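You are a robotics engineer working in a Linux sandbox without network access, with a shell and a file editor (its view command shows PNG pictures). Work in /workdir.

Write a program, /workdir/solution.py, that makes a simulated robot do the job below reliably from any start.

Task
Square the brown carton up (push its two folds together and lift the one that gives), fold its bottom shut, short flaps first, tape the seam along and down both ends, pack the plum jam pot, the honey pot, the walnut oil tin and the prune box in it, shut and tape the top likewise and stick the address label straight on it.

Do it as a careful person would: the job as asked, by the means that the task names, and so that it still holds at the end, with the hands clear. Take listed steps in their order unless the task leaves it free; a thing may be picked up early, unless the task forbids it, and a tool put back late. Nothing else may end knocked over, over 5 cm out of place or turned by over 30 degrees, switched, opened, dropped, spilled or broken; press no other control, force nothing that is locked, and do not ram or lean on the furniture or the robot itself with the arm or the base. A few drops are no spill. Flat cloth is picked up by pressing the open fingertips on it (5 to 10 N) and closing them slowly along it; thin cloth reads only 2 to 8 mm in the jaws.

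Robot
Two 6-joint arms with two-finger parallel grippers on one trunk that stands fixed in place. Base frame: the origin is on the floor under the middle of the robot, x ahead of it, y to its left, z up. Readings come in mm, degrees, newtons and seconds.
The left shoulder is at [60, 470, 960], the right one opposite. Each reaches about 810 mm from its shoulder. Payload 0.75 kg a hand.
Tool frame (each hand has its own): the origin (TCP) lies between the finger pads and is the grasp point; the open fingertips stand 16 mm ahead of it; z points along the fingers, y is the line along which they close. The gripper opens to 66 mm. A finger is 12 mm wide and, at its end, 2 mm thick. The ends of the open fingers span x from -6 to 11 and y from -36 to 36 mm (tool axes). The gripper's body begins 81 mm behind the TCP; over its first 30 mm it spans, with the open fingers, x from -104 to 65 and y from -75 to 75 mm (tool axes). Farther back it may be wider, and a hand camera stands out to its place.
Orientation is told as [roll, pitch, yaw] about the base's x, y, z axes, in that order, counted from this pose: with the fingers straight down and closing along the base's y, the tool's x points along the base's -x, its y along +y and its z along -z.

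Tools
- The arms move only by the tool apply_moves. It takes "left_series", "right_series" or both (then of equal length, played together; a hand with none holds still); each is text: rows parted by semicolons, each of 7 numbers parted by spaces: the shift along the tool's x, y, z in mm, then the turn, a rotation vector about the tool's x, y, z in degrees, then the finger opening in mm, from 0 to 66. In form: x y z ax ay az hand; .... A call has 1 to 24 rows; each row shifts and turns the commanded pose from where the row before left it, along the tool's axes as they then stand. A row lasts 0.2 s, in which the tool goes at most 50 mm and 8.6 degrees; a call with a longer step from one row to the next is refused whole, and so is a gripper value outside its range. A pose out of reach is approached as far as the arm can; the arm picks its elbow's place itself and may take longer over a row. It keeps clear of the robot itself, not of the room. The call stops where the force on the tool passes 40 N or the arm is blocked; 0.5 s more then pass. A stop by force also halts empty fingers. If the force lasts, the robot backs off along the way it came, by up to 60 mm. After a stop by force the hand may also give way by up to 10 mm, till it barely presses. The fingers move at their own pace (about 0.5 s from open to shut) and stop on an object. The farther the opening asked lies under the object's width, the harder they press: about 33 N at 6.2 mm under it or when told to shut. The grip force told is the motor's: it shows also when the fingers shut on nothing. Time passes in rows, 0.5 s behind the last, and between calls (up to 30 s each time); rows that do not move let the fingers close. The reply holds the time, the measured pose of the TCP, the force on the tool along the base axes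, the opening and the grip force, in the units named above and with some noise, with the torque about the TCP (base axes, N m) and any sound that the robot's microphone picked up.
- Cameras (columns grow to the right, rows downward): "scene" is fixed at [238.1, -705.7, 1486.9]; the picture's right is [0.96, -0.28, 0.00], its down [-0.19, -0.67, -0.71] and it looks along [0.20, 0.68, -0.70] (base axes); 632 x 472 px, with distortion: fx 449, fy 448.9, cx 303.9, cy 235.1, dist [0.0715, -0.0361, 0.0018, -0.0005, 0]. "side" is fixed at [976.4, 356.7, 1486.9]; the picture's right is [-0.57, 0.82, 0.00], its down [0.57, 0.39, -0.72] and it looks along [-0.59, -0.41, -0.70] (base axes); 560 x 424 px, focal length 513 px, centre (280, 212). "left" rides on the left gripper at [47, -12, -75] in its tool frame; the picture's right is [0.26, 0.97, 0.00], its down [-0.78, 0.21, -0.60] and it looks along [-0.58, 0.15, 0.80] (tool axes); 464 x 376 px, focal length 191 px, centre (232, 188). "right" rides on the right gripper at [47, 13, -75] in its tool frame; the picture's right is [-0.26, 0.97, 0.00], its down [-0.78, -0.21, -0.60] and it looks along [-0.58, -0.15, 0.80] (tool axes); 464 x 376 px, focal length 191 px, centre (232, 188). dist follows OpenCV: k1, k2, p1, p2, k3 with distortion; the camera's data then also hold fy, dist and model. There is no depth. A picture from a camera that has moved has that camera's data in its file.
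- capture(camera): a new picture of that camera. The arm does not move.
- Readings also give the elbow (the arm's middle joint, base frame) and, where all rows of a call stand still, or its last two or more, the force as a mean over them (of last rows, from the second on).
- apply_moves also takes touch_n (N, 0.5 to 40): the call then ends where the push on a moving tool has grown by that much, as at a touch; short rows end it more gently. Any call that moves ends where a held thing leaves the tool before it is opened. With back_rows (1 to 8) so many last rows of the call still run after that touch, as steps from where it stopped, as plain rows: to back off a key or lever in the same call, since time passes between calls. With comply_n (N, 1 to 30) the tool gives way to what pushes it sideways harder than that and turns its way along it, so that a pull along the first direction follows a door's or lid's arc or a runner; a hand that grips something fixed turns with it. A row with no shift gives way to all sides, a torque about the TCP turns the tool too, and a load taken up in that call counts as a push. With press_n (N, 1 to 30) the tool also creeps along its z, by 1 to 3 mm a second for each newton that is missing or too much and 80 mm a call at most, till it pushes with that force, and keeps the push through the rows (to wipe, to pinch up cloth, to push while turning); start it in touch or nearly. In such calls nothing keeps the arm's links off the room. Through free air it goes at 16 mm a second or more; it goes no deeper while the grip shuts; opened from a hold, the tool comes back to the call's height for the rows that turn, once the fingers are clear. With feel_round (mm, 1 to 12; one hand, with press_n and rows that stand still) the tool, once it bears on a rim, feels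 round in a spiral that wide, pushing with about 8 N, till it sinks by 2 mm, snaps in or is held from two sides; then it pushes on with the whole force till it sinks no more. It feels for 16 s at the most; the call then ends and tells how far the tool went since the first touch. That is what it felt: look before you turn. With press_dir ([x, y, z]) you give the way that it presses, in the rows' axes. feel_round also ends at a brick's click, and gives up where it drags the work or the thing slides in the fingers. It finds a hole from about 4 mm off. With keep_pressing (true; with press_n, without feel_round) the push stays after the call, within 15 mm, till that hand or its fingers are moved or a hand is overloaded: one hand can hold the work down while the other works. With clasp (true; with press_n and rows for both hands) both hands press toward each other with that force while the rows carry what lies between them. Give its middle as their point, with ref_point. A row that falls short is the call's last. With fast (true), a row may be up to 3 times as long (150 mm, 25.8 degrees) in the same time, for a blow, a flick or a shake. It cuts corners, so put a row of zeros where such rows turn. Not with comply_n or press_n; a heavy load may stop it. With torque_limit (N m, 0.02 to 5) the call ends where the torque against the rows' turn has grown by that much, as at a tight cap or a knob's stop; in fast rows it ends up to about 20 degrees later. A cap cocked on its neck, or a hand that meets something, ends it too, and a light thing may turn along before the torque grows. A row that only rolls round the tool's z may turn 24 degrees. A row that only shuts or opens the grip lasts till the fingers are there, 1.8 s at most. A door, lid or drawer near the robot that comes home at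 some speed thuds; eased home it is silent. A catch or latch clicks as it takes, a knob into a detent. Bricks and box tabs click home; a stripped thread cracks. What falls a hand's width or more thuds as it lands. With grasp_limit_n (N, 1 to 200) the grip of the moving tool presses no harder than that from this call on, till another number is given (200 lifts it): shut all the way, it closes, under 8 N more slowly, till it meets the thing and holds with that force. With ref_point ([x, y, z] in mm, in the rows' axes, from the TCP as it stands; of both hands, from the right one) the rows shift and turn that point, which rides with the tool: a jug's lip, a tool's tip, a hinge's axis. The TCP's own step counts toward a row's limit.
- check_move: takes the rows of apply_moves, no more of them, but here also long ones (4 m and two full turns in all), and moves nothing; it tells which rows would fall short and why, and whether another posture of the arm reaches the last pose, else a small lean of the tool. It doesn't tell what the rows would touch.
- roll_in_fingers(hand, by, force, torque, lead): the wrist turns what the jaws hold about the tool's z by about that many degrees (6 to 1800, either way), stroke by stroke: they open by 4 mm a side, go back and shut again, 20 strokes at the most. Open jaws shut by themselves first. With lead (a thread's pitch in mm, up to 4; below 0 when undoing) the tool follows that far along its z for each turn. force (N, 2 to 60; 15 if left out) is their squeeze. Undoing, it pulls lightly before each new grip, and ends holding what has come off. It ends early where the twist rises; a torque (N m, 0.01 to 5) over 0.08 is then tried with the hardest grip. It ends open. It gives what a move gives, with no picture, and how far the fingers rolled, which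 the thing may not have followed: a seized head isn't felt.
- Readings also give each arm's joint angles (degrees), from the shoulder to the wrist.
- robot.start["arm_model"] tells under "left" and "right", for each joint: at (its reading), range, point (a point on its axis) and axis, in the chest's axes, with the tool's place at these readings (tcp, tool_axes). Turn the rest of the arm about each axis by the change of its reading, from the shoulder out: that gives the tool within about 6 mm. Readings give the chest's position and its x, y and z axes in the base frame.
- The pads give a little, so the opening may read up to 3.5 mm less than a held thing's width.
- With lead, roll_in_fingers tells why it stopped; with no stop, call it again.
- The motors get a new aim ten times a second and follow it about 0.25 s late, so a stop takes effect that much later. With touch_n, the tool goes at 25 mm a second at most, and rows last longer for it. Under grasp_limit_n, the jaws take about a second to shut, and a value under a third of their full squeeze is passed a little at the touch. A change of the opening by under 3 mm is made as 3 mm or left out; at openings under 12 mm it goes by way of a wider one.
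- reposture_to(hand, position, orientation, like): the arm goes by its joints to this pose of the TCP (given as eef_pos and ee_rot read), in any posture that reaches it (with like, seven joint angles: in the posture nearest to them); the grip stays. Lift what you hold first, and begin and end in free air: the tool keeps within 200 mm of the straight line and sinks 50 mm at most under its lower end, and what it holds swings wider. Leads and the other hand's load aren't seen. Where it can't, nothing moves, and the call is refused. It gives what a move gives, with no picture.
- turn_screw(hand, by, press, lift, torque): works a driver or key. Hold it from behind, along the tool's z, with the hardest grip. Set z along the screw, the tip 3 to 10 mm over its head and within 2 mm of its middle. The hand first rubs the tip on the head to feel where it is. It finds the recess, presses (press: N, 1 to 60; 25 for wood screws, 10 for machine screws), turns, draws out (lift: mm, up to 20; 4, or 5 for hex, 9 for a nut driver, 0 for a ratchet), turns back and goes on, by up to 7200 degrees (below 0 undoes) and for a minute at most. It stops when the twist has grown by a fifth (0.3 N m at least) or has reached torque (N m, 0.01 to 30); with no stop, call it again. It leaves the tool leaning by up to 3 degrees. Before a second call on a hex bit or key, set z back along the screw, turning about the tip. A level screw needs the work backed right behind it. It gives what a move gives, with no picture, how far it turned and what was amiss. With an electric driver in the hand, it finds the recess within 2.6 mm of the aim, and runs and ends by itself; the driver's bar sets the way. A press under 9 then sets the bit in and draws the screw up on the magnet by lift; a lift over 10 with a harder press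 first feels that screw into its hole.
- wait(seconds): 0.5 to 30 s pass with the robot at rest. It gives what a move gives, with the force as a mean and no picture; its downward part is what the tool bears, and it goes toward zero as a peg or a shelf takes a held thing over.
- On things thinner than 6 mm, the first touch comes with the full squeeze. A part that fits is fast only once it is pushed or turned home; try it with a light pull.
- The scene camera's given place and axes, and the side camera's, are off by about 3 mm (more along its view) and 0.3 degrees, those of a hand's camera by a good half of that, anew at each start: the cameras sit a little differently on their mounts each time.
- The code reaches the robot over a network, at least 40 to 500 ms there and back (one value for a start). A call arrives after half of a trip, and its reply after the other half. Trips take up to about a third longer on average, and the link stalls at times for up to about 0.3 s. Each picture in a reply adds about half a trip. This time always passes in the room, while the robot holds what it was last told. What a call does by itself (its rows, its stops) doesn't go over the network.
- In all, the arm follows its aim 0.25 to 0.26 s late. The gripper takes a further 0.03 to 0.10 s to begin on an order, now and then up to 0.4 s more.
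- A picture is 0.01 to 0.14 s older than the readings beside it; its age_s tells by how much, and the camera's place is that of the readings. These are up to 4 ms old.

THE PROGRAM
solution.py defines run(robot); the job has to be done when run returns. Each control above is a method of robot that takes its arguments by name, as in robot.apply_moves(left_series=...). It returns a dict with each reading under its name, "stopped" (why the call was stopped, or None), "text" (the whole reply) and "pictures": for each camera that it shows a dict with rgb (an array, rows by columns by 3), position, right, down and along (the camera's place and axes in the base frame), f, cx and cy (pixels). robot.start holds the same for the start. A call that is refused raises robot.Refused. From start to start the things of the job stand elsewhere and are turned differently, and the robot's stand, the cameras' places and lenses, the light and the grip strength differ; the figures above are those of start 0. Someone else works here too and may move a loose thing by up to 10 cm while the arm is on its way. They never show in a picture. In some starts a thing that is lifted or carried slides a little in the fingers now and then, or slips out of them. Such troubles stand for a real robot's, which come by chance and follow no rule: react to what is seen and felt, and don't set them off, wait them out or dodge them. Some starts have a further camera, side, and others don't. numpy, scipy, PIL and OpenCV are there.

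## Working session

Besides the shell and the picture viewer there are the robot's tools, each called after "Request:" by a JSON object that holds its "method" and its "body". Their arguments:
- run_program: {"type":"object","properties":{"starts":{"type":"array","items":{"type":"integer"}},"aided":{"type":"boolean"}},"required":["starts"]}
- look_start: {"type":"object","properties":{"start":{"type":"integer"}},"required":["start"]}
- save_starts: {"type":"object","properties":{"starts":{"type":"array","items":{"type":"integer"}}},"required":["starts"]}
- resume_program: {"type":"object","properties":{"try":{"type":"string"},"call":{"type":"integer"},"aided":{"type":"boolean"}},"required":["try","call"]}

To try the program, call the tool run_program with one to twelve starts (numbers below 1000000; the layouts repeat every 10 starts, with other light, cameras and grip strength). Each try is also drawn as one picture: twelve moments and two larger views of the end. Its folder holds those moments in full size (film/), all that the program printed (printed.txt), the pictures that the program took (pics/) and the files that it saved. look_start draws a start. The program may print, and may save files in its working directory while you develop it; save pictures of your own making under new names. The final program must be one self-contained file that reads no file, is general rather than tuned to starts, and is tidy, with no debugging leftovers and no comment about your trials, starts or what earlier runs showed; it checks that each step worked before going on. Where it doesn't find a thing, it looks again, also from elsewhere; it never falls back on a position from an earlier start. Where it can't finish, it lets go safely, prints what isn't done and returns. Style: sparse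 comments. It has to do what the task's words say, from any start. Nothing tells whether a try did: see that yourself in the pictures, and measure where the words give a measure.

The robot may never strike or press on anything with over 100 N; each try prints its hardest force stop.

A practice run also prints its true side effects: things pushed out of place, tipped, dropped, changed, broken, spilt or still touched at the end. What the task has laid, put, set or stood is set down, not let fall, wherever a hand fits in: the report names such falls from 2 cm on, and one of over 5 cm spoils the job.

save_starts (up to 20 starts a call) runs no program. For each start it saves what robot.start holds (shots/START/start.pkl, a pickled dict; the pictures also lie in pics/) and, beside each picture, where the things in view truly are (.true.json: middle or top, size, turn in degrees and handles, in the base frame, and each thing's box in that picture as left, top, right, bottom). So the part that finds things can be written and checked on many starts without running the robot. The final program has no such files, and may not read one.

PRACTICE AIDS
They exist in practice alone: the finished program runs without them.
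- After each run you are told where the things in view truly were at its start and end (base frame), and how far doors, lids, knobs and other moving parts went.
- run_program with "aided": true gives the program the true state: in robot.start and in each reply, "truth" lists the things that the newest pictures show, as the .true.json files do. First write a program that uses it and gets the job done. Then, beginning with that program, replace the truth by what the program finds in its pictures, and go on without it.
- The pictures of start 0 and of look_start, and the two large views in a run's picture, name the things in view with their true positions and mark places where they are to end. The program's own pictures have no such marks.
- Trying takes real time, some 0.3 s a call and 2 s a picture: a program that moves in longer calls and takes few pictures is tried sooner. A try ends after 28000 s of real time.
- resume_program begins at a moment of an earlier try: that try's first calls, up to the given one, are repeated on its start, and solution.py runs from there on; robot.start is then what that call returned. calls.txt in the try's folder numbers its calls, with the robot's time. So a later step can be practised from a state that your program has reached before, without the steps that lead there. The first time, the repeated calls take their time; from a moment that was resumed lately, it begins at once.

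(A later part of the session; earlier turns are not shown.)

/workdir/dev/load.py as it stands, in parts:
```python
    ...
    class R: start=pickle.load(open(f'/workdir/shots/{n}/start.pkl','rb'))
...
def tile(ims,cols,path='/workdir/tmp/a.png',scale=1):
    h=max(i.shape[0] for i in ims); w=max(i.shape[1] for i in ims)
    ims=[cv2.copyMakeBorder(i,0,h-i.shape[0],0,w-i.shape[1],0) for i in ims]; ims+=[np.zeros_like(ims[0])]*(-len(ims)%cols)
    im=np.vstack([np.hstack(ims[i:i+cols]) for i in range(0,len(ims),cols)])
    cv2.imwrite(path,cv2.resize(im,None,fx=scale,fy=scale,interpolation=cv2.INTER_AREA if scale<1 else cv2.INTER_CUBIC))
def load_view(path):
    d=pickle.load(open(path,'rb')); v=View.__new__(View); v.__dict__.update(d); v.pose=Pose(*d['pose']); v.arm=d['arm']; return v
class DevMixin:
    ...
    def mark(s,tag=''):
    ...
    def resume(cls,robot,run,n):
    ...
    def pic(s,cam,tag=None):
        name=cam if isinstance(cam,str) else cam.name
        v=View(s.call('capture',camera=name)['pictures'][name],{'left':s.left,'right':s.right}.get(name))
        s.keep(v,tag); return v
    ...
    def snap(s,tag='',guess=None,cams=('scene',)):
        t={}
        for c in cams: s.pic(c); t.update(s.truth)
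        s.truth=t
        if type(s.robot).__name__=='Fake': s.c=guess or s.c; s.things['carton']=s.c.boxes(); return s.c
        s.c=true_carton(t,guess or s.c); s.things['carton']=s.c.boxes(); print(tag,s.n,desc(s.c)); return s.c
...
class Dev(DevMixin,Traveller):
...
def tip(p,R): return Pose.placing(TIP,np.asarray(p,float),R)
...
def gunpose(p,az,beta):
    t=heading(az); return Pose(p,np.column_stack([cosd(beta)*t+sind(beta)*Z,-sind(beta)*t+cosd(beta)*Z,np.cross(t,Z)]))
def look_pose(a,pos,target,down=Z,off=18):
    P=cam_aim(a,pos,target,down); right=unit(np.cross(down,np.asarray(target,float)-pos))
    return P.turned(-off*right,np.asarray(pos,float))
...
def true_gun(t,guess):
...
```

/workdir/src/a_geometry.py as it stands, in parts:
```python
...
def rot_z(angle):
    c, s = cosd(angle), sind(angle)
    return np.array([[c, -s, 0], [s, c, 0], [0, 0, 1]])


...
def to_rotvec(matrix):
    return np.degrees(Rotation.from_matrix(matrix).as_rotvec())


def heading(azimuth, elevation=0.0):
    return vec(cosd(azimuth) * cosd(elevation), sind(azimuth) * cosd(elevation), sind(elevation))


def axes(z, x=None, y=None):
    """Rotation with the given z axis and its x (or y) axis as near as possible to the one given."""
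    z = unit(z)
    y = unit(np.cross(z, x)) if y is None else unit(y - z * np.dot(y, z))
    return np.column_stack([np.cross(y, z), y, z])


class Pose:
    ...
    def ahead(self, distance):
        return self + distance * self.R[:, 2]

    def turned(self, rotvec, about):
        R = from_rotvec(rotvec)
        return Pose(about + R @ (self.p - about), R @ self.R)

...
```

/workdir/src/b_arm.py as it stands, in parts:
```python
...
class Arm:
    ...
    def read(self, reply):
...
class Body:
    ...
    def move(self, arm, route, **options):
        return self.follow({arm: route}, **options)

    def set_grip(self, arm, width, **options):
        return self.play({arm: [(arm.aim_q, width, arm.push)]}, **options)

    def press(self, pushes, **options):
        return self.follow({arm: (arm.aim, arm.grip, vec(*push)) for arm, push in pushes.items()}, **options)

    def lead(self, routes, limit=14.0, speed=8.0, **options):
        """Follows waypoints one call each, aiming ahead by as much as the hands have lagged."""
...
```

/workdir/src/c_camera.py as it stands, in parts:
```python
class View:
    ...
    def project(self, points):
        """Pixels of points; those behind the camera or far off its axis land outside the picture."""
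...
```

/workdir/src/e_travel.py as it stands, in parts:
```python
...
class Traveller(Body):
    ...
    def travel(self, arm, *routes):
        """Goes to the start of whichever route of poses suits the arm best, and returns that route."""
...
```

Request:
{"method": "resume_program", "body": {"try": "041_start3", "call": 292, "aided": true}}

```text
start 3: the program ran to its end; ended at 460 s after 37 calls; force stops 0; side effects: pk gun is still touched; picture: runs/045_start3/film.png
truly, at the start (base frame, mm): brown carton middle [473.0, 35.0, 742.0], turned -90.0 degrees; plum jam pot middle [407.0, 255.0, 771.0], turned -152.0 degrees; brown carton inside top [428.0, 35.0, 818.0], turned -90.0 degrees; honey pot middle [384.0, 364.0, 771.0], turned 133.0 degrees; walnut oil tin middle [505.0, 248.0, 770.0], turned 145.0 degrees; prune box middle [498.0, 345.0, 760.0], turned 54.0 degrees; address label middle [410.0, -340.0, 815.0], turned -90.0 degrees; brown carton back bottom flap middle [384.0, -115.0, 751.0], turned to 0.0 degrees (shut 90.0, open 0.0); brown carton left bottom flap middle [388.0, 70.0, 748.0], turned to 0.0 degrees (shut 90.0, open 0.0); brown carton right bottom flap middle [388.0, -150.0, 744.0], turned to -0.0 degrees (shut 90.0, open 0.0); brown carton front bottom flap middle [384.0, 35.0, 742.0], turned to 0.0 degrees (shut 90.0, open 0.0); brown carton left wall middle [473.0, 70.0, 748.0], turned to 2.0 degrees (shut 90.0, open 0.0); brown carton back wall middle [473.0, -115.0, 751.0], turned to 178.0 degrees (shut 90.0, open 0.0); brown carton right wall middle [473.0, -150.0, 744.0], turned to 2.0 degrees (shut 90.0, open 0.0); brown carton left top flap middle [558.0, 70.0, 748.0], turned to 0.0 degrees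 (shut 90.0, open 0.0); red tape gun middle [677.0, 211.0, 769.0], turned -90.0 degrees
truly, at the end (base frame, mm): brown carton middle [361.0, 78.0, 866.0], turned -131.0 degrees; plum jam pot middle [407.0, 256.0, 771.0], turned -153.0 degrees; brown carton inside top [419.0, 27.0, 911.0], turned -131.0 degrees; honey pot middle [384.0, 364.0, 771.0], turned 133.0 degrees; walnut oil tin middle [502.0, 276.0, 770.0], turned 138.0 degrees; prune box middle [499.0, 349.0, 760.0], turned 58.0 degrees; address label middle [410.0, -340.0, 815.0], turned -90.0 degrees; red tape gun middle [331.0, -69.0, 1072.0], turned -65.0 degrees; brown carton left bottom flap middle [464.0, 81.0, 911.0], turned to 93.1 degrees (shut 90.0, open 0.0); brown carton back bottom flap middle [443.0, -3.0, 917.0], turned to 90.3 degrees (shut 90.0, open 0.0); brown carton front bottom flap middle [390.0, 53.0, 917.0], turned to 90.4 degrees (shut 90.0, open 0.0); brown carton back wall middle [472.0, -28.0, 866.0], turned to 92.6 degrees (shut 90.0, open 0.0); brown carton right bottom flap middle [369.0, -32.0, 913.0], turned to 90.7 degrees (shut 90.0, open 0.0); brown carton right wall middle [343.0, -60.0, 866.0], turned to 87.4 degrees (shut 90.0, open 0.0); brown carton back top flap middle [471.0, -27.0, 778.0], turned to 1.8 degrees (shut 90.0, open 0.0); brown carton front top flap middle [361.0, 78.0, 778.0], turned to 0.4 degrees (shut 90.0, open 0.0)
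truly, parts that move: brown carton back bottom flap turns from 90 (shut) to 0 (open) degrees: 0 at the start, 0 to 90.3 on the way, 90.3 at the end; brown carton left bottom flap turns from 90 (shut) to 0 (open) degrees: 0 at the start, 0 to 93.1 on the way, 93.1 at the end; brown carton right bottom flap turns from 90 (shut) to 0 (open) degrees: -0 at the start, -0 to 90.7 on the way, 90.7 at the end; brown carton front bottom flap turns from 90 (shut) to 0 (open) degrees: 0 at the start, 0 to 90.4 on the way, 90.4 at the end; brown carton left wall turns from 90 (shut) to 0 (open) degrees: 2 at the start, 2 to 2 on the way, 2 at the end; brown carton back wall turns from 90 (shut) to 0 (open) degrees: 178 at the start, 92.5 to 178 on the way, 92.6 at the end; brown carton right wall turns from 90 (shut) to 0 (open) degrees: 2 at the start, 2 to 87.5 on the way, 87.4 at the end; brown carton left top flap turns from 90 (shut) to 0 (open) degrees: 0 at the start, 0 to 0 on the way, 0 at the end
 294 p[416.4  24.9 866.4] az48.9 up[0.0, -0.0, -1.0] sh88 fb=90 bb=90 lb=93 rb=90
   H [181.6  32.9  -4.7] [  1.3 -47.   -0.5] roller [-136.     8.9  -49.9] rigid [-138.1   -0.7  -52.7] fz 0.35 R [69.6  0.1  3.7]
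wait 296 p[416.4  24.9 866.4] az48.9 up[0.0, -0.0, -1.0] sh88 fb=90 bb=90 lb=93 rb=90
   H [181.3  33.6  -4.2] [  1.3 -46.8  -0.6] roller [-135.3    9.5  -47.9] rigid [-138.3   -1.1  -51.1] fz -1.61 R [69.6  0.1  3.7]
wait 298 p[416.4  24.9 866.4] az48.9 up[0.0, -0.0, -1.0] sh88 fb=90 bb=90 lb=93 rb=90
   H [181.5  33.4  -4.5] [  1.3 -46.6  -0.7] roller [-135.3    9.5  -45.9] rigid [-138.5   -1.3  -49. ] fz -2.41 R [69.6  0.1  3.7]
start 303 p[416.4  24.9 866.4] az48.9 up[0.0, -0.0, -1.0] sh88 fb=90 bb=90 lb=93 rb=90
   H [181.8  33.1  -3.8] [ -3.4 -45.9   0.6] roller [-135.9    2.4  -55.9] rigid [-138.1   -2.7  -56.2] fz 0.3 R [69.6  0.1  3.7]
MARK start 304
wall 308 p[416.5  24.9 866.4] az48.9 up[-0.0, -0.0, -1.0] sh88 fb=90 bb=90 lb=93 rb=90
   H [182.9  33.6  -4.1] [  3.  -47.1   1.6] roller [-126.4   -0.8  -65.7] rigid [-118.2    1.   -62.2] fz -8.1 R [69.6  0.1  3.7]
  >> 309 None ['heard: rip']
  >> 310 None ['heard: rip']
wall3 312 p[416.5  24.9 866.4] az49.0 up[-0.0, -0.0, -1.0] sh87 fb=90 bb=90 lb=93 rb=90
   H [182.5  33.9  -4.2] [  4.1 -46.8   2.2] roller [-126.5   -4.8   -3.4] rigid [-115.7   -3.5    0.3] fz -12.1 R [69.6  0.1  3.7]
MARK wall 313
  >> 314 None ['heard: rip']
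  >> 317 None ['heard: rip']
top 319 p[416.5  24.9 866.4] az48.9 up[0.0, -0.0, -1.0] sh87 fb=90 bb=90 lb=93 rb=91
   H [183.4  33.   -4. ] [  1.1 -47.1   0.2] roller [-78.7  -2.4  12.4] rigid [-76.1  -0.9  14.6] fz 11.8 R [69.6  0.1  3.7]
MARK top 320
R0 323 p[416.5  24.9 866.4] az48.9 up[0.0, 0.0, -1.0] sh87 fb=90 bb=90 lb=93 rb=91
   H [183.6  33.1  -4.5] [  1.  -47.1   0.2] roller [-78.7  -2.4  12.4] rigid [-76.3  -0.3  14.8] fz 9.4 R [71.7  0.   6.6]
up 325 p[416.5  24.9 866.4] az48.9 up[0.0, 0.0, -1.0] sh87 fb=90 bb=90 lb=93 rb=91
   H [183.5  33.6  -4.5] [  3.  -47.1  -1.1] roller [-77.   -3.8  12.7] rigid [-76.3  -0.3  14.8] fz 9.2 R [72.2 -0.1 27.5]
up 327 p[416.5  24.9 866.4] az48.9 up[0.0, 0.0, -1.0] sh87 fb=90 bb=90 lb=93 rb=91
   H [183.5  33.6  -4.5] [  3.  -47.1  -1.1] roller [-77.   -3.8  12.7] rigid [-76.3  -0.3  14.8] fz 8.7 R [71.7 -0.  38.4]
up 329 p[416.5  24.9 866.4] az48.9 up[0.0, 0.0, -1.0] sh87 fb=90 bb=90 lb=93 rb=91
   H [182.8  33.7  -4. ] [  1.  -47.2   0.3] roller [-77.9  -1.7  12.4] rigid [-76.1   0.1  14. ] fz 7.9 R [71.7  0.1 52.9]
```

```bash
cd /workdir
cat > solution.py <<'E'
exec(open('/workdir/dev/load.py').read())
def run(robot):
    b=Dev.resume(robot,'045_start3',320); L=b.left; R=b.right; c=b.c; real=type(robot).__name__!='Fake'
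    az=c.pose.yaw; U=c.pose.R[:,0]; top=c.pose.p+52.3*Z; T=Pose(top,rot_z(az))
    def gun(tag,cams=('side',)):
        b.snap(tag,cams=cams)
        if real:
            g=true_gun(b.truth,L.pose@b.H.inv); h=g.inv@L.pose; print('   H',h.p,to_rotvec(h.R@rot_z(180)),'roller',T.inv@g.p,'rigid',T.inv@(L.pose@b.H.inv.p),'fz',L.force[2],'R',T.inv@(R.pose@TIP)); return h
        return b.H
    def GP(u,z,be,fu=0,fz=0): return gunpose(top+u*U+z*Z,az,be)@b.H,0,4.5*Z+fu*U+fz*Z
    b.press({R:0*Z}); b.move(R,[R.aim+25*Z,R.aim.ahead(-50)+vec(50,-60,20)]); gun('Rfree')
    b.lead({L:[GP(u,10,85,2,-8) for u in (-50,-25,0)]}); gun('mid')
    b.lead({L:[GP(u,10,be,2,-7) for u,be in ((30,80),(60,72),(85,65))]}); c=gun('end') and b.c; b.mark('end')
    RM=axes(heading(az+25,-42),x=-Z); hold=lambda z:tip(c.pose@vec(-55,0,-50.5-z),RM)
    b.move(R,[hold(50)]); b.lead({R:[hold(20),(hold(5),66,-4*Z)]}); b.press({R:-13*Z},rest=1); gun('held',('side','right')); b.mark('held')
E
python dev/dry.py
```

```text
dry ok
```

Request:
{"method": "resume_program", "body": {"try": "045_start3", "call": 320, "aided": true}}

```text
start 3: the program ran to its end; ended at 476 s after 19 calls; force stops 0; side effects: pk carton back bottom is still touched; pk carton front bottom is still touched; pk gun is still touched; picture: runs/046_start3/film.png
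truly, at the start (base frame, mm): brown carton middle [473.0, 35.0, 742.0], turned -90.0 degrees; plum jam pot middle [407.0, 255.0, 771.0], turned -152.0 degrees; brown carton inside top [428.0, 35.0, 818.0], turned -90.0 degrees; honey pot middle [384.0, 364.0, 771.0], turned 133.0 degrees; walnut oil tin middle [505.0, 248.0, 770.0], turned 145.0 degrees; prune box middle [498.0, 345.0, 760.0], turned 54.0 degrees; address label middle [410.0, -340.0, 815.0], turned -90.0 degrees; brown carton back bottom flap middle [384.0, -115.0, 751.0], turned to 0.0 degrees (shut 90.0, open 0.0); brown carton left bottom flap middle [388.0, 70.0, 748.0], turned to 0.0 degrees (shut 90.0, open 0.0); brown carton right bottom flap middle [388.0, -150.0, 744.0], turned to -0.0 degrees (shut 90.0, open 0.0); brown carton front bottom flap middle [384.0, 35.0, 742.0], turned to 0.0 degrees (shut 90.0, open 0.0); brown carton left wall middle [473.0, 70.0, 748.0], turned to 2.0 degrees (shut 90.0, open 0.0); brown carton back wall middle [473.0, -115.0, 751.0], turned to 178.0 degrees (shut 90.0, open 0.0); brown carton right wall middle [473.0, -150.0, 744.0], turned to 2.0 degrees (shut 90.0, open 0.0); brown carton left top flap middle [558.0, 70.0, 748.0], turned to 0.0 degrees (shut 90.0, open 0.0); red tape gun middle [677.0, 211.0, 769.0], turned -90.0 degrees
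truly, at the end (base frame, mm): brown carton middle [360.0, 78.0, 866.0], turned -131.0 degrees; plum jam pot middle [407.0, 256.0, 771.0], turned -153.0 degrees; brown carton inside top [418.0, 28.0, 911.0], turned -131.0 degrees; honey pot middle [384.0, 364.0, 771.0], turned 133.0 degrees; walnut oil tin middle [502.0, 276.0, 770.0], turned 138.0 degrees; prune box middle [499.0, 349.0, 760.0], turned 58.0 degrees; address label middle [410.0, -340.0, 815.0], turned -90.0 degrees; brown carton right bottom flap middle [369.0, -31.0, 913.0], turned to 90.8 degrees (shut 90.0, open 0.0); red tape gun middle [479.0, 90.0, 1076.0], turned -128.0 degrees; brown carton back bottom flap middle [443.0, -3.0, 917.0], turned to 90.3 degrees (shut 90.0, open 0.0); brown carton right wall middle [343.0, -59.0, 866.0], turned to 87.4 degrees (shut 90.0, open 0.0); brown carton front bottom flap middle [389.0, 53.0, 917.0], turned to 90.4 degrees (shut 90.0, open 0.0); brown carton back wall middle [472.0, -28.0, 866.0], turned to 92.6 degrees (shut 90.0, open 0.0); brown carton right top flap middle [342.0, -59.0, 781.0], turned to -0.3 degrees (shut 90.0, open 0.0); brown carton back top flap middle [471.0, -27.0, 778.0], turned to 1.3 degrees (shut 90.0, open 0.0); brown carton front top flap middle [361.0, 78.0, 778.0], turned to 0.9 degrees (shut 90.0, open 0.0)
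truly, parts that move: brown carton back bottom flap turns from 90 (shut) to 0 (open) degrees: 0 at the start, 0 to 90.3 on the way, 90.3 at the end; brown carton left bottom flap turns from 90 (shut) to 0 (open) degrees: 0 at the start, 0 to 0 on the way, 0 at the end; brown carton right bottom flap turns from 90 (shut) to 0 (open) degrees: -0 at the start, -0 to 90.8 on the way, 90.8 at the end; brown carton front bottom flap turns from 90 (shut) to 0 (open) degrees: 0 at the start, 0 to 90.4 on the way, 90.4 at the end; brown carton left wall turns from 90 (shut) to 0 (open) degrees: 2 at the start, 2 to 2 on the way, 2 at the end; brown carton back wall turns from 90 (shut) to 0 (open) degrees: 178 at the start, 92.5 to 178 on the way, 92.6 at the end; brown carton right wall turns from 90 (shut) to 0 (open) degrees: 2 at the start, 2 to 87.5 on the way, 87.4 at the end; brown carton left top flap turns from 90 (shut) to 0 (open) degrees: 0 at the start, 0 to 0 on the way, 0 at the end
Rfree 323 p[416.5  24.9 866.4] az48.9 up[0.0, 0.0, -1.0] sh87 fb=90 bb=90 lb=93 rb=91
   H [183.5  33.6  -4.5] [  3.  -47.1  -1.1] roller [-77.1  -3.7  12.8] rigid [-76.3  -0.3  14.8] fz 9.0 R [  29.1 -106.7   62.9]
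  >> 324 None ['heard: rip']
  >> 325 None ['heard: rip']
  >> 326 None ['heard: rip']
mid 327 p[416.5  24.9 866.4] az48.9 up[0.0, 0.0, -1.0] sh87 fb=90 bb=90 lb=93 rb=91
   H [182.5  33.8  -4.1] [  0.1 -46.8   0.6] roller [-0.8 -7.1 12.7] rigid [ 0.9 -7.  14. ] fz 15.1 R [  28.3 -105.1   63.7]
  >> 328 None ['heard: rip']
  >> 329 None ['heard: rip']
end 331 p[416.4  25.1 866.5] az48.9 up[-0.0, 0.0, -1.0] sh87 fb=90 bb=90 lb=93 rb=91
   H [182.2  34.5  -3.9] [  3.1 -46.6   6.2] roller [53.2 -7.9 13.1] rigid [73.1 -7.7  6.7] fz 8.8 R [  28.  -104.9   65.4]
MARK end 332
held 338 p[416.   25.2 866.4] az48.9 up[0.0, 0.0, -1.0] sh87 fb=90 bb=90 lb=93 rb=91
   H [181.9  33.3  -3.7] [  3.1 -46.7   6.2] roller [53.2 -7.9 13.1] rigid [73.8 -7.8  5.9] fz 8.4 R [-56.9   1.4   3.2]
MARK held 339
```

```bash
cd /workdir; cat > solution.py <<'E'
exec(open('/workdir/dev/load.py').read())
def run(robot):
    b=Dev.resume(robot,'046_start3',339); L=b.left; R=b.right; c=b.c; real=type(robot).__name__!='Fake'
    az=c.pose.yaw; U=c.pose.R[:,0]; top=c.pose.p+52.3*Z; T=Pose(top,rot_z(az))
    def gun(tag,cams=('side','right')):
        b.snap(tag,cams=cams)
        if real:
            g=true_gun(b.truth,L.pose@b.H.inv); h=g.inv@L.pose; print('   H',h.p,to_rotvec(h.R@rot_z(180)),'roller',T.inv@g.p,'rigid',T.inv@(L.pose@b.H.inv.p),'f',L.force@T.R); return h
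        return b.H
    def GP(u,z,be,fu=0,fz=0): return gunpose(top+u*U+z*Z,az,be)@b.H,0,4.5*Z+fu*U+fz*Z
    L.lag*=0
    b.lead({L:[GP(85,12,68,2,-3),GP(100,12,60,2,-3)]}); gun('a')
    b.lead({L:[GP(112,13,50,2,-2),GP(122,9,40,2,-1)]}); gun('b'); b.mark('edge')
    b.lead({L:[GP(124,-3,32,0,-2),GP(121,-18,30,-2,-2)]}); gun('c')
    b.lead({L:[GP(119,-38,30,-2,-2),GP(119,-56,30,-3,-2)]}); gun('d'); b.mark('down')
    for be in (42,54,64,72): b.lead({L:GP(120,-56,be,-3,0)}); gun(be)
    b.lead({L:[GP(140,-56,60),GP(165,-40,60)]}); gun('off'); b.mark('off')
E
python dev/dry.py
```

```text
dry ok
```

Request:
{"method": "resume_program", "body": {"try": "046_start3", "call": 339, "aided": true}}

```text
start 3: the program ran to its end; ended at 503 s after 35 calls; force stops 0; side effects: pk carton back bottom is still touched; pk carton front bottom is still touched; pk gun is still touched; picture: runs/047_start3/film.png
truly, at the start (base frame, mm): brown carton middle [473.0, 35.0, 742.0], turned -90.0 degrees; plum jam pot middle [407.0, 255.0, 771.0], turned -152.0 degrees; brown carton inside top [428.0, 35.0, 818.0], turned -90.0 degrees; honey pot middle [384.0, 364.0, 771.0], turned 133.0 degrees; walnut oil tin middle [505.0, 248.0, 770.0], turned 145.0 degrees; prune box middle [498.0, 345.0, 760.0], turned 54.0 degrees; address label middle [410.0, -340.0, 815.0], turned -90.0 degrees; brown carton back bottom flap middle [384.0, -115.0, 751.0], turned to 0.0 degrees (shut 90.0, open 0.0); brown carton left bottom flap middle [388.0, 70.0, 748.0], turned to 0.0 degrees (shut 90.0, open 0.0); brown carton right bottom flap middle [388.0, -150.0, 744.0], turned to -0.0 degrees (shut 90.0, open 0.0); brown carton front bottom flap middle [384.0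, 35.0, 742.0], turned to 0.0 degrees (shut 90.0, open 0.0); brown carton left wall middle [473.0, 70.0, 748.0], turned to 2.0 degrees (shut 90.0, open 0.0); brown carton back wall middle [473.0, -115.0, 751.0], turned to 178.0 degrees (shut 90.0, open 0.0); brown carton right wall middle [473.0, -150.0, 744.0], turned to 2.0 degrees (shut 90.0, open 0.0); brown carton left top flap middle [558.0, 70.0, 748.0], turned to 0.0 degrees (shut 90.0, open 0.0); red tape gun middle [677.0, 211.0, 769.0], turned -90.0 degrees
truly, at the end (base frame, mm): brown carton middle [345.0, 71.0, 866.0], turned -128.0 degrees; plum jam pot middle [407.0, 256.0, 771.0], turned -153.0 degrees; brown carton inside top [406.0, 23.0, 911.0], turned -128.0 degrees; honey pot middle [384.0, 364.0, 771.0], turned 133.0 degrees; walnut oil tin middle [502.0, 276.0, 770.0], turned 138.0 degrees; prune box middle [499.0, 349.0, 760.0], turned 58.0 degrees; address label middle [410.0, -340.0, 815.0], turned -90.0 degrees; brown carton right bottom flap middle [360.0, -38.0, 913.0], turned to 90.8 degrees (shut 90.0, open 0.0); brown carton back bottom flap middle [432.0, -6.0, 917.0], turned to 90.3 degrees (shut 90.0, open 0.0); red tape gun middle [541.0, 169.0, 1019.0], turned -135.0 degrees; brown carton front bottom flap middle [375.0, 47.0, 917.0], turned to 90.4 degrees (shut 90.0, open 0.0); brown carton right wall middle [335.0, -67.0, 866.0], turned to 87.4 degrees (shut 90.0, open 0.0); brown carton back wall middle [462.0, -29.0, 866.0], turned to 92.6 degrees (shut 90.0, open 0.0); brown carton right top flap middle [335.0, -67.0, 781.0], turned to -0.3 degrees (shut 90.0, open 0.0); brown carton back top flap middle [462.0, -29.0, 778.0], turned to 0.9 degrees (shut 90.0, open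 0.0); brown carton front top flap middle [346.0, 70.0, 778.0], turned to 1.4 degrees (shut 90.0, open 0.0)
truly, parts that move: brown carton back bottom flap turns from 90 (shut) to 0 (open) degrees: 0 at the start, 0 to 90.3 on the way, 90.3 at the end; brown carton left bottom flap turns from 90 (shut) to 0 (open) degrees: 0 at the start, 0 to 0 on the way, 0 at the end; brown carton right bottom flap turns from 90 (shut) to 0 (open) degrees: -0 at the start, -0 to 90.8 on the way, 90.8 at the end; brown carton front bottom flap turns from 90 (shut) to 0 (open) degrees: 0 at the start, 0 to 90.4 on the way, 90.4 at the end; brown carton left wall turns from 90 (shut) to 0 (open) degrees: 2 at the start, 2 to 2 on the way, 2 at the end; brown carton back wall turns from 90 (shut) to 0 (open) degrees: 178 at the start, 92.6 to 178 on the way, 92.6 at the end; brown carton right wall turns from 90 (shut) to 0 (open) degrees: 2 at the start, 2 to 87.4 on the way, 87.4 at the end; brown carton left top flap turns from 90 (shut) to 0 (open) degrees: 0 at the start, 0 to 0 on the way, 0 at the end
  >> 340 None ['heard: rip']
a 343 p[415.6  25.7 866.4] az49.0 up[0.0, 0.0, -1.0] sh87 fb=90 bb=90 lb=93 rb=91
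   H [182.4  34.1  -3.9] [ -0.2 -45.9   2.1] roller [93.2 -1.6 13.3] rigid [98.5 -4.9 12.5] f [-3.   6.9 -0.1]
  >> 344 None ['heard: rip']
b 347 p[415.6  25.7 866.4] az49.0 up[0.0, 0.0, -1.0] sh87 fb=90 bb=90 lb=93 rb=91
   H [182.7  33.4  -4. ] [  0.2 -46.4   0.4] roller [121.7   0.1   6.4] rigid [123.6  -1.2   6.4] f [-8.5 14.  -7. ]
MARK edge 348
c 352 p[415.6  25.5 866.4] az49.0 up[0.0, 0.0, -1.0] sh87 fb=90 bb=90 lb=93 rb=91
   H [183.6  33.1  -4.4] [  0.4 -45.1   0.5] roller [122.8  -2.3   3.7] rigid [126.5  -7.    2.6] f [9.1 0.9 7.8]
  >> 353 None ['heard: rip']
d 356 p[403.9  20.9 866.4] az51.9 up[0.0, 0.0, -1.0] sh87 fb=90 bb=90 lb=93 rb=91
   H [183.1  31.2  -4.4] [ -3.2 -45.3  -5.3] roller [114.3   5.1 -69.9] rigid [104.    0.3 -56.6] f [-5.3 11.9 -2.7]
MARK down 357
42 360 p[403.8  20.9 866.4] az52.0 up[0.0, 0.0, -1.0] sh87 fb=90 bb=90 lb=93 rb=91
   H [182.9  31.4  -4.3] [ -3.9 -45.5  -5.1] roller [114.8   7.4 -61.1] rigid [101.8   2.5 -49.7] f [  9.9 -13.7  -7.9]
54 363 p[403.8  20.9 866.4] az52.0 up[0.0, 0.0, -1.0] sh87 fb=90 bb=90 lb=93 rb=91
   H [183.3  31.3  -4.6] [ -2.5 -45.2  -5.6] roller [119.2   6.1 -57.1] rigid [104.9   1.5 -48.1] f [ 10.3 -16.8  -4.5]
64 366 p[403.8  20.9 866.4] az52.0 up[0.0, 0.0, -1.0] sh87 fb=90 bb=90 lb=93 rb=91
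   H [183.   31.7  -4.5] [ -4.4 -45.3  -4.5] roller [128.9   6.  -53.5] rigid [113.4   0.1 -47.7] f [  9.8 -14.9  -1.5]
72 369 p[403.8  20.9 866.4] az52.0 up[0.0, 0.0, -1.0] sh87 fb=90 bb=90 lb=93 rb=91
   H [182.2  32.2  -4.9] [ -0.7 -43.9  -6.3] roller [138.8   4.1 -49.8] rigid [121.5  -2.7 -47. ] f [  9.6 -13.3   2.9]
off 373 p[403.7  20.9 866.4] az52.1 up[0.0, 0.0, -1.0] sh87 fb=90 bb=90 lb=93 rb=91
   H [183.2  32.   -3.9] [ -3.6 -45.1  -4.2] roller [174.6   5.3 -47.6] rigid [160.6  -1.  -41.4] f [-7.4 14.  -6.4]
MARK off 374
```

```bash
cd /workdir; cat > dev/crops.py <<'E'
# python dev/crops.py RUN cam x y z half scale cols [n n n] -> tmp/a.png ; cam in scene|side|left|right
import sys
exec(open('/workdir/dev/load.py').read())
run,cam=sys.argv[1:3]; x,y,z,h,sc,cols=map(float,sys.argv[3:9]); want=[int(a) for a in sys.argv[9:]]; ims=[]; h=int(h)
for p in sorted(_g.glob(f'/workdir/runs/{run}*/v*.pkl')):
    v=load_view(p); n=int(os.path.basename(p)[1:5]); name=v.arm or ('scene' if v.rgb.shape[1]>600 else 'side')
    if name not in cam.split(',') or want and n not in want: continue
    im=v.rgb[:,:,::-1]
    if h:
        c=v.project(vec(x,y,z)).astype(int); im=cv2.copyMakeBorder(im,h,h,h,h,0)[max(0,c[1]):max(0,c[1])+2*h,max(0,c[0]):max(0,c[0])+2*h]
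    im=cv2.resize(im,None,fx=sc,fy=sc,interpolation=cv2.INTER_CUBIC if sc>1 else cv2.INTER_AREA); cv2.putText(im,str(n),(3,14),0,0.5,(255,255,0)); ims.append(im)
tile(ims,int(cols))
E
python dev/crops.py 047 side 450 60 930 110 1.6 4 342 351 355 359 362 365 368 372; cp tmp/a.png tmp/b.png; python dev/crops.py 047 right 0 0 0 0 0.8 4 343 356 366 373
```

```text
(no output)
```

View /workdir/tmp/b.png

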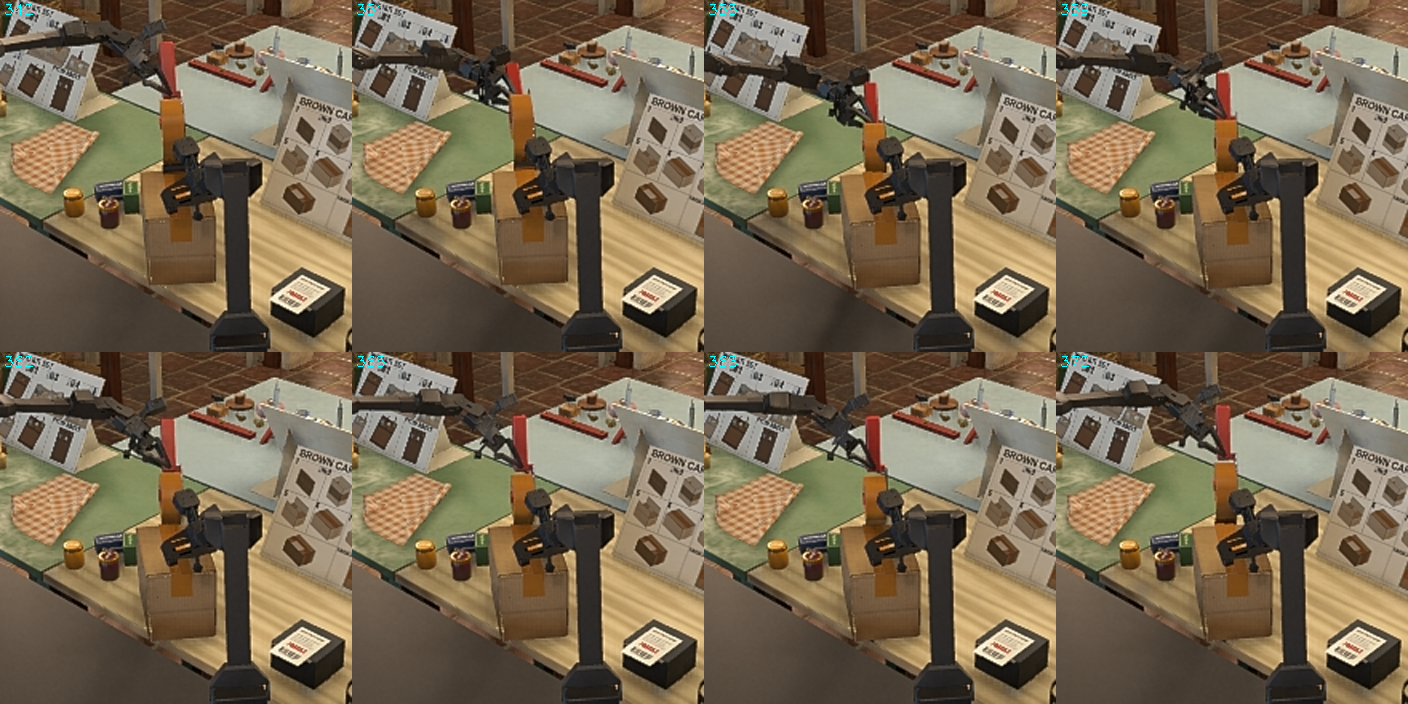

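```bash
cd /workdir; cat > solution.py <<'E'
exec(open('/workdir/dev/load.py').read())
def run(robot):
    b=Dev.resume(robot,'047_start3',374); L=b.left; R=b.right; c=b.c; real=type(robot).__name__!='Fake'
    az=c.pose.yaw; U=c.pose.R[:,0]; top=c.pose.p+52.3*Z; T=Pose(top,rot_z(az))
    G=Pose((626.5,71,769),np.column_stack([Y,X,-Z])); H=b.H
    def gun(tag,cams=('side',)):
        b.snap(tag,cams=cams)
        if real:
            g=true_gun(b.truth,L.pose@b.H.inv); h=g.inv@L.pose; print('   H',h.p,to_rotvec(h.R@rot_z(180)),'roller',g.p,to_rotvec(g.R@G.R.T)); return h
        return b.H
    b.pic(L); b.move(L,L.aim+90*Z); gun('up',('side','left'))
    P=(G@H-15*X); P=P.turned(-12*Y,P.p)
    b.press({R:0*Z}); b.move(R,[R.aim+25*Z,R.aim.ahead(-50)+vec(50,-60,20)])
    b.travel(L,[P+120*Z,P]); gun('over'); b.lead({L:[P+60*Z,P+30*Z,P+14*Z,P+6*Z]}); gun('low'); b.move(L,(P+L.lag,0,0*Z),rest=1); gun('down')
    b.set_grip(L,45); gun('open'); L.load=np.zeros((0,3)); b.move(L,[L.aim.ahead(-30),L.aim.ahead(-60)+30*Z],speed=12); gun('free'); L.grip=66
    b.things['gun']=[(Pose((665,211,769)),vec(63,154,29))]
    b.travel(L,look_pose(L,top+200*U+vec(-70,70,60),top+110*U-30*Z,down=-Z)); b.pic(L); b.mark('taped')
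E
python dev/dry.py
```

```text
dry okcall 389 gap 297 palm [ 13. 243.] margin [ 5. 61.] q4 [63, 37]
call 391 gap 297 palm [ 13. 243.] margin [ 5. 61.] q4 [63, 37]
```

Request:
{"method": "resume_program", "body": {"try": "047_start3", "call": 374, "aided": true}}

```text
start 3: the program ran to its end; ended at 529 s after 24 calls; force stops 0; side effects: none; picture: runs/048_start3/film.png
truly, at the start (base frame, mm): brown carton middle [473.0, 35.0, 742.0], turned -90.0 degrees; plum jam pot middle [407.0, 255.0, 771.0], turned -152.0 degrees; brown carton inside top [428.0, 35.0, 818.0], turned -90.0 degrees; honey pot middle [384.0, 364.0, 771.0], turned 133.0 degrees; walnut oil tin middle [505.0, 248.0, 770.0], turned 145.0 degrees; prune box middle [498.0, 345.0, 760.0], turned 54.0 degrees; address label middle [410.0, -340.0, 815.0], turned -90.0 degrees; brown carton back bottom flap middle [384.0, -115.0, 751.0], turned to 0.0 degrees (shut 90.0, open 0.0); brown carton left bottom flap middle [388.0, 70.0, 748.0], turned to 0.0 degrees (shut 90.0, open 0.0); brown carton right bottom flap middle [388.0, -150.0, 744.0], turned to -0.0 degrees (shut 90.0, open 0.0); brown carton front bottom flap middle [384.0, 35.0, 742.0], turned to 0.0 degrees (shut 90.0, open 0.0); brown carton left wall middle [473.0, 70.0, 748.0], turned to 2.0 degrees (shut 90.0, open 0.0); brown carton back wall middle [473.0, -115.0, 751.0], turned to 178.0 degrees (shut 90.0, open 0.0); brown carton right wall middle [473.0, -150.0, 744.0], turned to 2.0 degrees (shut 90.0, open 0.0); brown carton left top flap middle [558.0, 70.0, 748.0], turned to 0.0 degrees (shut 90.0, open 0.0); red tape gun middle [677.0, 211.0, 769.0], turned -90.0 degrees
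truly, at the end (base frame, mm): brown carton middle [345.0, 71.0, 866.0], turned -128.0 degrees; plum jam pot middle [407.0, 256.0, 771.0], turned -153.0 degrees; brown carton inside top [406.0, 23.0, 911.0], turned -128.0 degrees; honey pot middle [384.0, 364.0, 771.0], turned 133.0 degrees; walnut oil tin middle [502.0, 276.0, 770.0], turned 138.0 degrees; prune box middle [499.0, 349.0, 760.0], turned 58.0 degrees; address label middle [410.0, -340.0, 815.0], turned -90.0 degrees; brown carton left wall middle [473.0, 109.0, 866.0], turned to 87.4 degrees (shut 90.0, open 0.0); brown carton left bottom flap middle [448.0, 80.0, 911.0], turned to 93.1 degrees (shut 90.0, open 0.0); brown carton right bottom flap middle [360.0, -38.0, 913.0], turned to 90.7 degrees (shut 90.0, open 0.0); brown carton back bottom flap middle [432.0, -6.0, 917.0], turned to 90.3 degrees (shut 90.0, open 0.0); brown carton left top flap middle [473.0, 108.0, 782.0], turned to 0.4 degrees (shut 90.0, open 0.0); brown carton front bottom flap middle [376.0, 47.0, 917.0], turned to 90.4 degrees (shut 90.0, open 0.0); brown carton right wall middle [335.0, -67.0, 866.0], turned to 87.4 degrees (shut 90.0, open 0.0); brown carton back wall middle [462.0, -29.0, 866.0], turned to 92.6 degrees (shut 90.0, open 0.0); brown carton front top flap middle [346.0, 70.0, 778.0], turned to 1.4 degrees (shut 90.0, open 0.0)
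truly, parts that move: brown carton back bottom flap turns from 90 (shut) to 0 (open) degrees: 0 at the start, 0 to 90.3 on the way, 90.3 at the end; brown carton left bottom flap turns from 90 (shut) to 0 (open) degrees: 0 at the start, 0 to 93.1 on the way, 93.1 at the end; brown carton right bottom flap turns from 90 (shut) to 0 (open) degrees: -0 at the start, -0 to 90.8 on the way, 90.7 at the end; brown carton front bottom flap turns from 90 (shut) to 0 (open) degrees: 0 at the start, 0 to 90.4 on the way, 90.4 at the end; brown carton left wall turns from 90 (shut) to 0 (open) degrees: 2 at the start, 2 to 87.4 on the way, 87.4 at the end; brown carton back wall turns from 90 (shut) to 0 (open) degrees: 178 at the start, 92.6 to 178 on the way, 92.6 at the end; brown carton right wall turns from 90 (shut) to 0 (open) degrees: 2 at the start, 2 to 87.4 on the way, 87.4 at the end; brown carton left top flap turns from 90 (shut) to 0 (open) degrees: 0 at the start, 0 to 0.4 on the way, 0.4 at the end
  >> 376 None ['heard: snap']
up 378 p[403.7  20.9 866.4] az52.1 up[0.0, 0.0, -1.0] sh87 fb=90 bb=90 lb=93 rb=91
   H [182.4  32.1  -3.1] [ -3.7 -45.3  -4.4] roller [526.6 162.3 961.1] [ 19.8 -96.9 -81.2]
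over 383 p[403.8  20.9 866.5] az52.0 up[-0.0, -0.0, -1.0] sh87 fb=90 bb=90 lb=93 rb=91
   H [182.9  34.2  -3. ] [ -0.7 -57.7   0.6] roller [619.1  58.6 851.9] [ 9.2 -9.1  2.1]
low 388 p[403.8  20.9 866.5] az52.0 up[-0.0, -0.0, -1.0] sh87 fb=90 bb=90 lb=93 rb=91
   H [183.6  34.6  -4.7] [  0.2 -49.3   0.1] roller [620.9  66.9 770.3] [  0.2 -10.    2.4]
down 390 p[403.8  20.9 866.5] az52.0 up[-0.0, -0.0, -1.0] sh87 fb=90 bb=90 lb=93 rb=91
   H [183.1  34.5  -4.5] [ -0.8 -47.6   0.2] roller [617.2  68.5 769.5] [-1.2 -9.9  1.4]
open 392 p[403.8  20.9 866.5] az52.0 up[-0.0, -0.0, -1.0] sh87 fb=90 bb=90 lb=93 rb=91
   H [186.3  31.4   7.3] [ -9.6 -47.5   7.3] roller [618.  67. 769.] [ 0.  -0.   2.3]
free 394 p[403.8  20.9 866.5] az52.0 up[-0.0, -0.0, -1.0] sh87 fb=90 bb=90 lb=93 rb=91
   H [229.7  25.4 -61.5] [ -9.6 -47.4   7.6] roller [617.9  67.  769. ] [-0.   0.   2.3]
MARK taped 398
```

```bash
cd /workdir; python dev/crops.py 048 left 0 0 0 0 1.4 2 375 397; grep -n -i "snap" -r runs/048_start3/*.txt | head
```

```text
runs/048_start3/printed.txt:1:  >> 376 None ['heard: snap']
```

View /workdir/tmp/a.png

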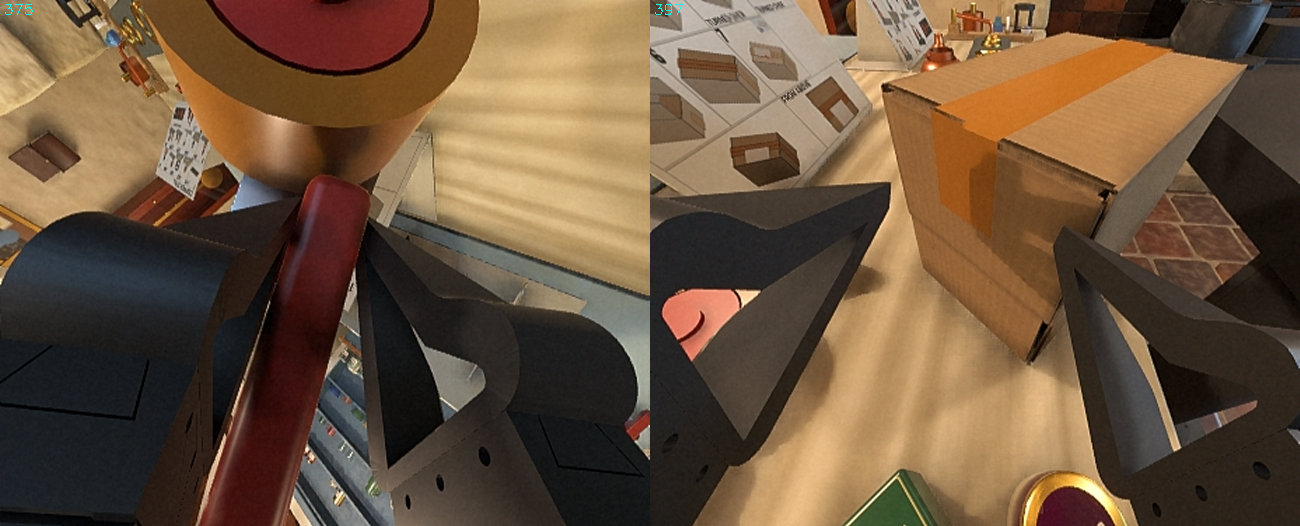

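```bash
cd /workdir
cat > solution.py <<'E'
exec(open('/workdir/dev/load.py').read())
def run(robot):
    b=Dev.resume(robot,'047_start3',357); L=b.left; R=b.right; c=b.c; real=type(robot).__name__!='Fake'
    az=c.pose.yaw; U=c.pose.R[:,0]; top=c.pose.p+52.3*Z; T=Pose(top,rot_z(az))
    def gun(tag,cams=('side',)):
        b.snap(tag,cams=cams)
        if real:
            g=true_gun(b.truth,L.pose@b.H.inv); h=g.inv@L.pose; print('   H',to_rotvec(h.R@rot_z(180)),'roller',T.inv@g.p); return h
        return b.H
    def GP(u,z,be,fu=0,fz=0): return gunpose(top+u*U+z*Z,az,be)@b.H,0,4.5*Z+fu*U+fz*Z
    L.lag*=0
    for u in (125,135,145,155,165,175,185,200): b.lead({L:GP(u,-56,30)}); gun(u)
E
python dev/dry.py
```

```text
dry ok
```

Request:
{"method": "resume_program", "body": {"try": "047_start3", "call": 357, "aided": true}}

```text
start 3: the program ran to its end; ended at 501 s after 16 calls; force stops 0; side effects: pk carton back bottom is still touched; pk carton front bottom is still touched; pk gun is still touched; picture: runs/049_start3/film.png
truly, at the start (base frame, mm): brown carton middle [473.0, 35.0, 742.0], turned -90.0 degrees; plum jam pot middle [407.0, 255.0, 771.0], turned -152.0 degrees; brown carton inside top [428.0, 35.0, 818.0], turned -90.0 degrees; honey pot middle [384.0, 364.0, 771.0], turned 133.0 degrees; walnut oil tin middle [505.0, 248.0, 770.0], turned 145.0 degrees; prune box middle [498.0, 345.0, 760.0], turned 54.0 degrees; address label middle [410.0, -340.0, 815.0], turned -90.0 degrees; brown carton back bottom flap middle [384.0, -115.0, 751.0], turned to 0.0 degrees (shut 90.0, open 0.0); brown carton left bottom flap middle [388.0, 70.0, 748.0], turned to 0.0 degrees (shut 90.0, open 0.0); brown carton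 right bottom flap middle [388.0, -150.0, 744.0], turned to -0.0 degrees (shut 90.0, open 0.0); brown carton front bottom flap middle [384.0, 35.0, 742.0], turned to 0.0 degrees (shut 90.0, open 0.0); brown carton left wall middle [473.0, 70.0, 748.0], turned to 2.0 degrees (shut 90.0, open 0.0); brown carton back wall middle [473.0, -115.0, 751.0], turned to 178.0 degrees (shut 90.0, open 0.0); brown carton right wall middle [473.0, -150.0, 744.0], turned to 2.0 degrees (shut 90.0, open 0.0); brown carton left top flap middle [558.0, 70.0, 748.0], turned to 0.0 degrees (shut 90.0, open 0.0); red tape gun middle [677.0, 211.0, 769.0], turned -90.0 degrees
truly, at the end (base frame, mm): brown carton middle [346.0, 71.0, 866.0], turned -128.0 degrees; plum jam pot middle [407.0, 256.0, 771.0], turned -153.0 degrees; brown carton inside top [406.0, 23.0, 911.0], turned -128.0 degrees; honey pot middle [384.0, 364.0, 771.0], turned 133.0 degrees; walnut oil tin middle [502.0, 276.0, 770.0], turned 138.0 degrees; prune box middle [499.0, 349.0, 760.0], turned 58.0 degrees; address label middle [410.0, -340.0, 815.0], turned -90.0 degrees; brown carton right bottom flap middle [360.0, -38.0, 913.0], turned to 90.8 degrees (shut 90.0, open 0.0); brown carton back bottom flap middle [432.0, -6.0, 917.0], turned to 90.3 degrees (shut 90.0, open 0.0); red tape gun middle [585.0, 253.0, 976.0], turned -130.0 degrees; brown carton front bottom flap middle [376.0, 47.0, 917.0], turned to 90.4 degrees (shut 90.0, open 0.0); brown carton right wall middle [335.0, -67.0, 866.0], turned to 87.4 degrees (shut 90.0, open 0.0); brown carton back wall middle [462.0, -29.0, 866.0], turned to 92.6 degrees (shut 90.0, open 0.0); brown carton left bottom flap middle [448.0, 80.0, 911.0], turned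 to 93.1 degrees (shut 90.0, open 0.0); brown carton right top flap middle [335.0, -67.0, 781.0], turned to -0.3 degrees (shut 90.0, open 0.0); brown carton back top flap middle [462.0, -29.0, 778.0], turned to 0.9 degrees (shut 90.0, open 0.0)
truly, parts that move: brown carton back bottom flap turns from 90 (shut) to 0 (open) degrees: 0 at the start, 0 to 90.3 on the way, 90.3 at the end; brown carton left bottom flap turns from 90 (shut) to 0 (open) degrees: 0 at the start, 0 to 93.1 on the way, 93.1 at the end; brown carton right bottom flap turns from 90 (shut) to 0 (open) degrees: -0 at the start, -0 to 90.8 on the way, 90.8 at the end; brown carton front bottom flap turns from 90 (shut) to 0 (open) degrees: 0 at the start, 0 to 90.4 on the way, 90.4 at the end; brown carton left wall turns from 90 (shut) to 0 (open) degrees: 2 at the start, 2 to 2 on the way, 2 at the end; brown carton back wall turns from 90 (shut) to 0 (open) degrees: 178 at the start, 92.6 to 178 on the way, 92.6 at the end; brown carton right wall turns from 90 (shut) to 0 (open) degrees: 2 at the start, 2 to 87.4 on the way, 87.4 at the end; brown carton left top flap turns from 90 (shut) to 0 (open) degrees: 0 at the start, 0 to 0 on the way, 0 at the end
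125 359 p[403.9  20.9 866.3] az52.0 up[0.0, -0.0, -1.0] sh87 fb=90 bb=90 lb=93 rb=91
   H [ -3.1 -45.7  -5.5] roller [127.3   2.4 -72.9]
135 361 p[403.9  20.9 866.3] az51.9 up[0.0, -0.0, -1.0] sh87 fb=90 bb=90 lb=93 rb=91
   H [ -2.8 -45.2  -5.6] roller [133.9   3.9 -62.7]
145 363 p[403.9  20.9 866.3] az51.9 up[0.0, -0.0, -1.0] sh87 fb=90 bb=90 lb=93 rb=91
   H [ -3.2 -45.7  -4.9] roller [147.6   5.2 -61.7]
155 365 p[403.9  20.9 866.3] az51.9 up[0.0, -0.0, -1.0] sh87 fb=90 bb=90 lb=93 rb=91
   H [ -3.1 -45.2  -5.6] roller [160.6   7.2 -64.5]
165 367 p[403.9  20.9 866.3] az51.9 up[0.0, -0.0, -1.0] sh87 fb=90 bb=90 lb=93 rb=91
   H [ -3.6 -45.7  -5.4] roller [169.    5.6 -64.5]
175 369 p[403.9  20.9 866.3] az51.9 up[0.0, -0.0, -1.0] sh87 fb=90 bb=90 lb=93 rb=91
   H [ -3.7 -45.6  -5.5] roller [181.    4.9 -63.5]
185 371 p[403.9  20.9 866.3] az51.9 up[0.0, -0.0, -1.0] sh87 fb=90 bb=90 lb=93 rb=91
   H [ -3.2 -45.3  -5.1] roller [187.7   6.6 -63.7]
200 373 p[403.9  20.9 866.3] az51.9 up[0.0, -0.0, -1.0] sh87 fb=90 bb=90 lb=93 rb=91
   H [ -3.1 -45.7  -5.1] roller [204.7   5.4 -61.7]
```

```bash
cd /workdir; cat > solution.py <<'E'
exec(open('/workdir/dev/load.py').read())
def run(robot):
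    b=Dev.resume(robot,'047_start3',357); L=b.left; R=b.right; c=b.c; real=type(robot).__name__!='Fake'
    az=c.pose.yaw; U=c.pose.R[:,0]; top=c.pose.p+52.3*Z; T=Pose(top,rot_z(az))
    def gun(tag,cams=('side',)):
        b.snap(tag,cams=cams)
        if real:
            g=true_gun(b.truth,L.pose@b.H.inv); h=g.inv@L.pose; print('   H',to_rotvec(h.R@rot_z(180)),'roller',T.inv@g.p); return h
        return b.H
    def GP(u,z,be,fu=0,fz=0): return gunpose(top+u*U+z*Z,az,be)@b.H,0,4.5*Z+fu*U+fz*Z
    L.lag*=0
    b.lead({L:GP(135,-56,30)})
    b.press({R:0*Z}); b.move(R,[R.aim+25*Z,R.aim.ahead(-50)+vec(50,-60,20)]); b.move(R,look_pose(R,vec(540,-70,960),top+150*U-50*Z,down=-Z))
    gun('look',('right',))
    for u,z,be in ((160,-56,30),(160,-62,50),(160,-66,65),(160,-66,80),(175,-66,80),(190,-66,80),(205,-66,80),(220,-66,80)): b.lead({L:GP(u,z,be)}); gun((u,z,be),('right','side'))
E
python dev/dry.py
```

```text
dry okcall 361 gap 83 palm [196.  59.] margin [36.  6.] q4 [71, 72]
call 362 gap 83 palm [196.  59.] margin [36.  6.] q4 [71, 72]
call 364 gap 101 palm [196.  59.] margin [34.  6.] q4 [74, 72]
call 367 gap 102 palm [257.  59.] margin [47.  6.] q4 [60, 72]
call 370 gap 92 palm [286.  59.] margin [54.  6.] q4 [48, 72]
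call 373 gap 71 palm [299.  59.] margin [58.  6.] q4 [40, 72]
call 376 gap 80 palm [299.  59.] margin [57.  6.] q4 [41, 72]
call 379 gap 90 palm [299.  59.] margin [57.  6.] q4 [41, 72]
call 382 gap 98 palm [299.  59.] margin [56.  6.] q4 [42, 72]
call 385 gap 103 palm [299.  59.] margin [56.  6.] q4 [44, 72]
```

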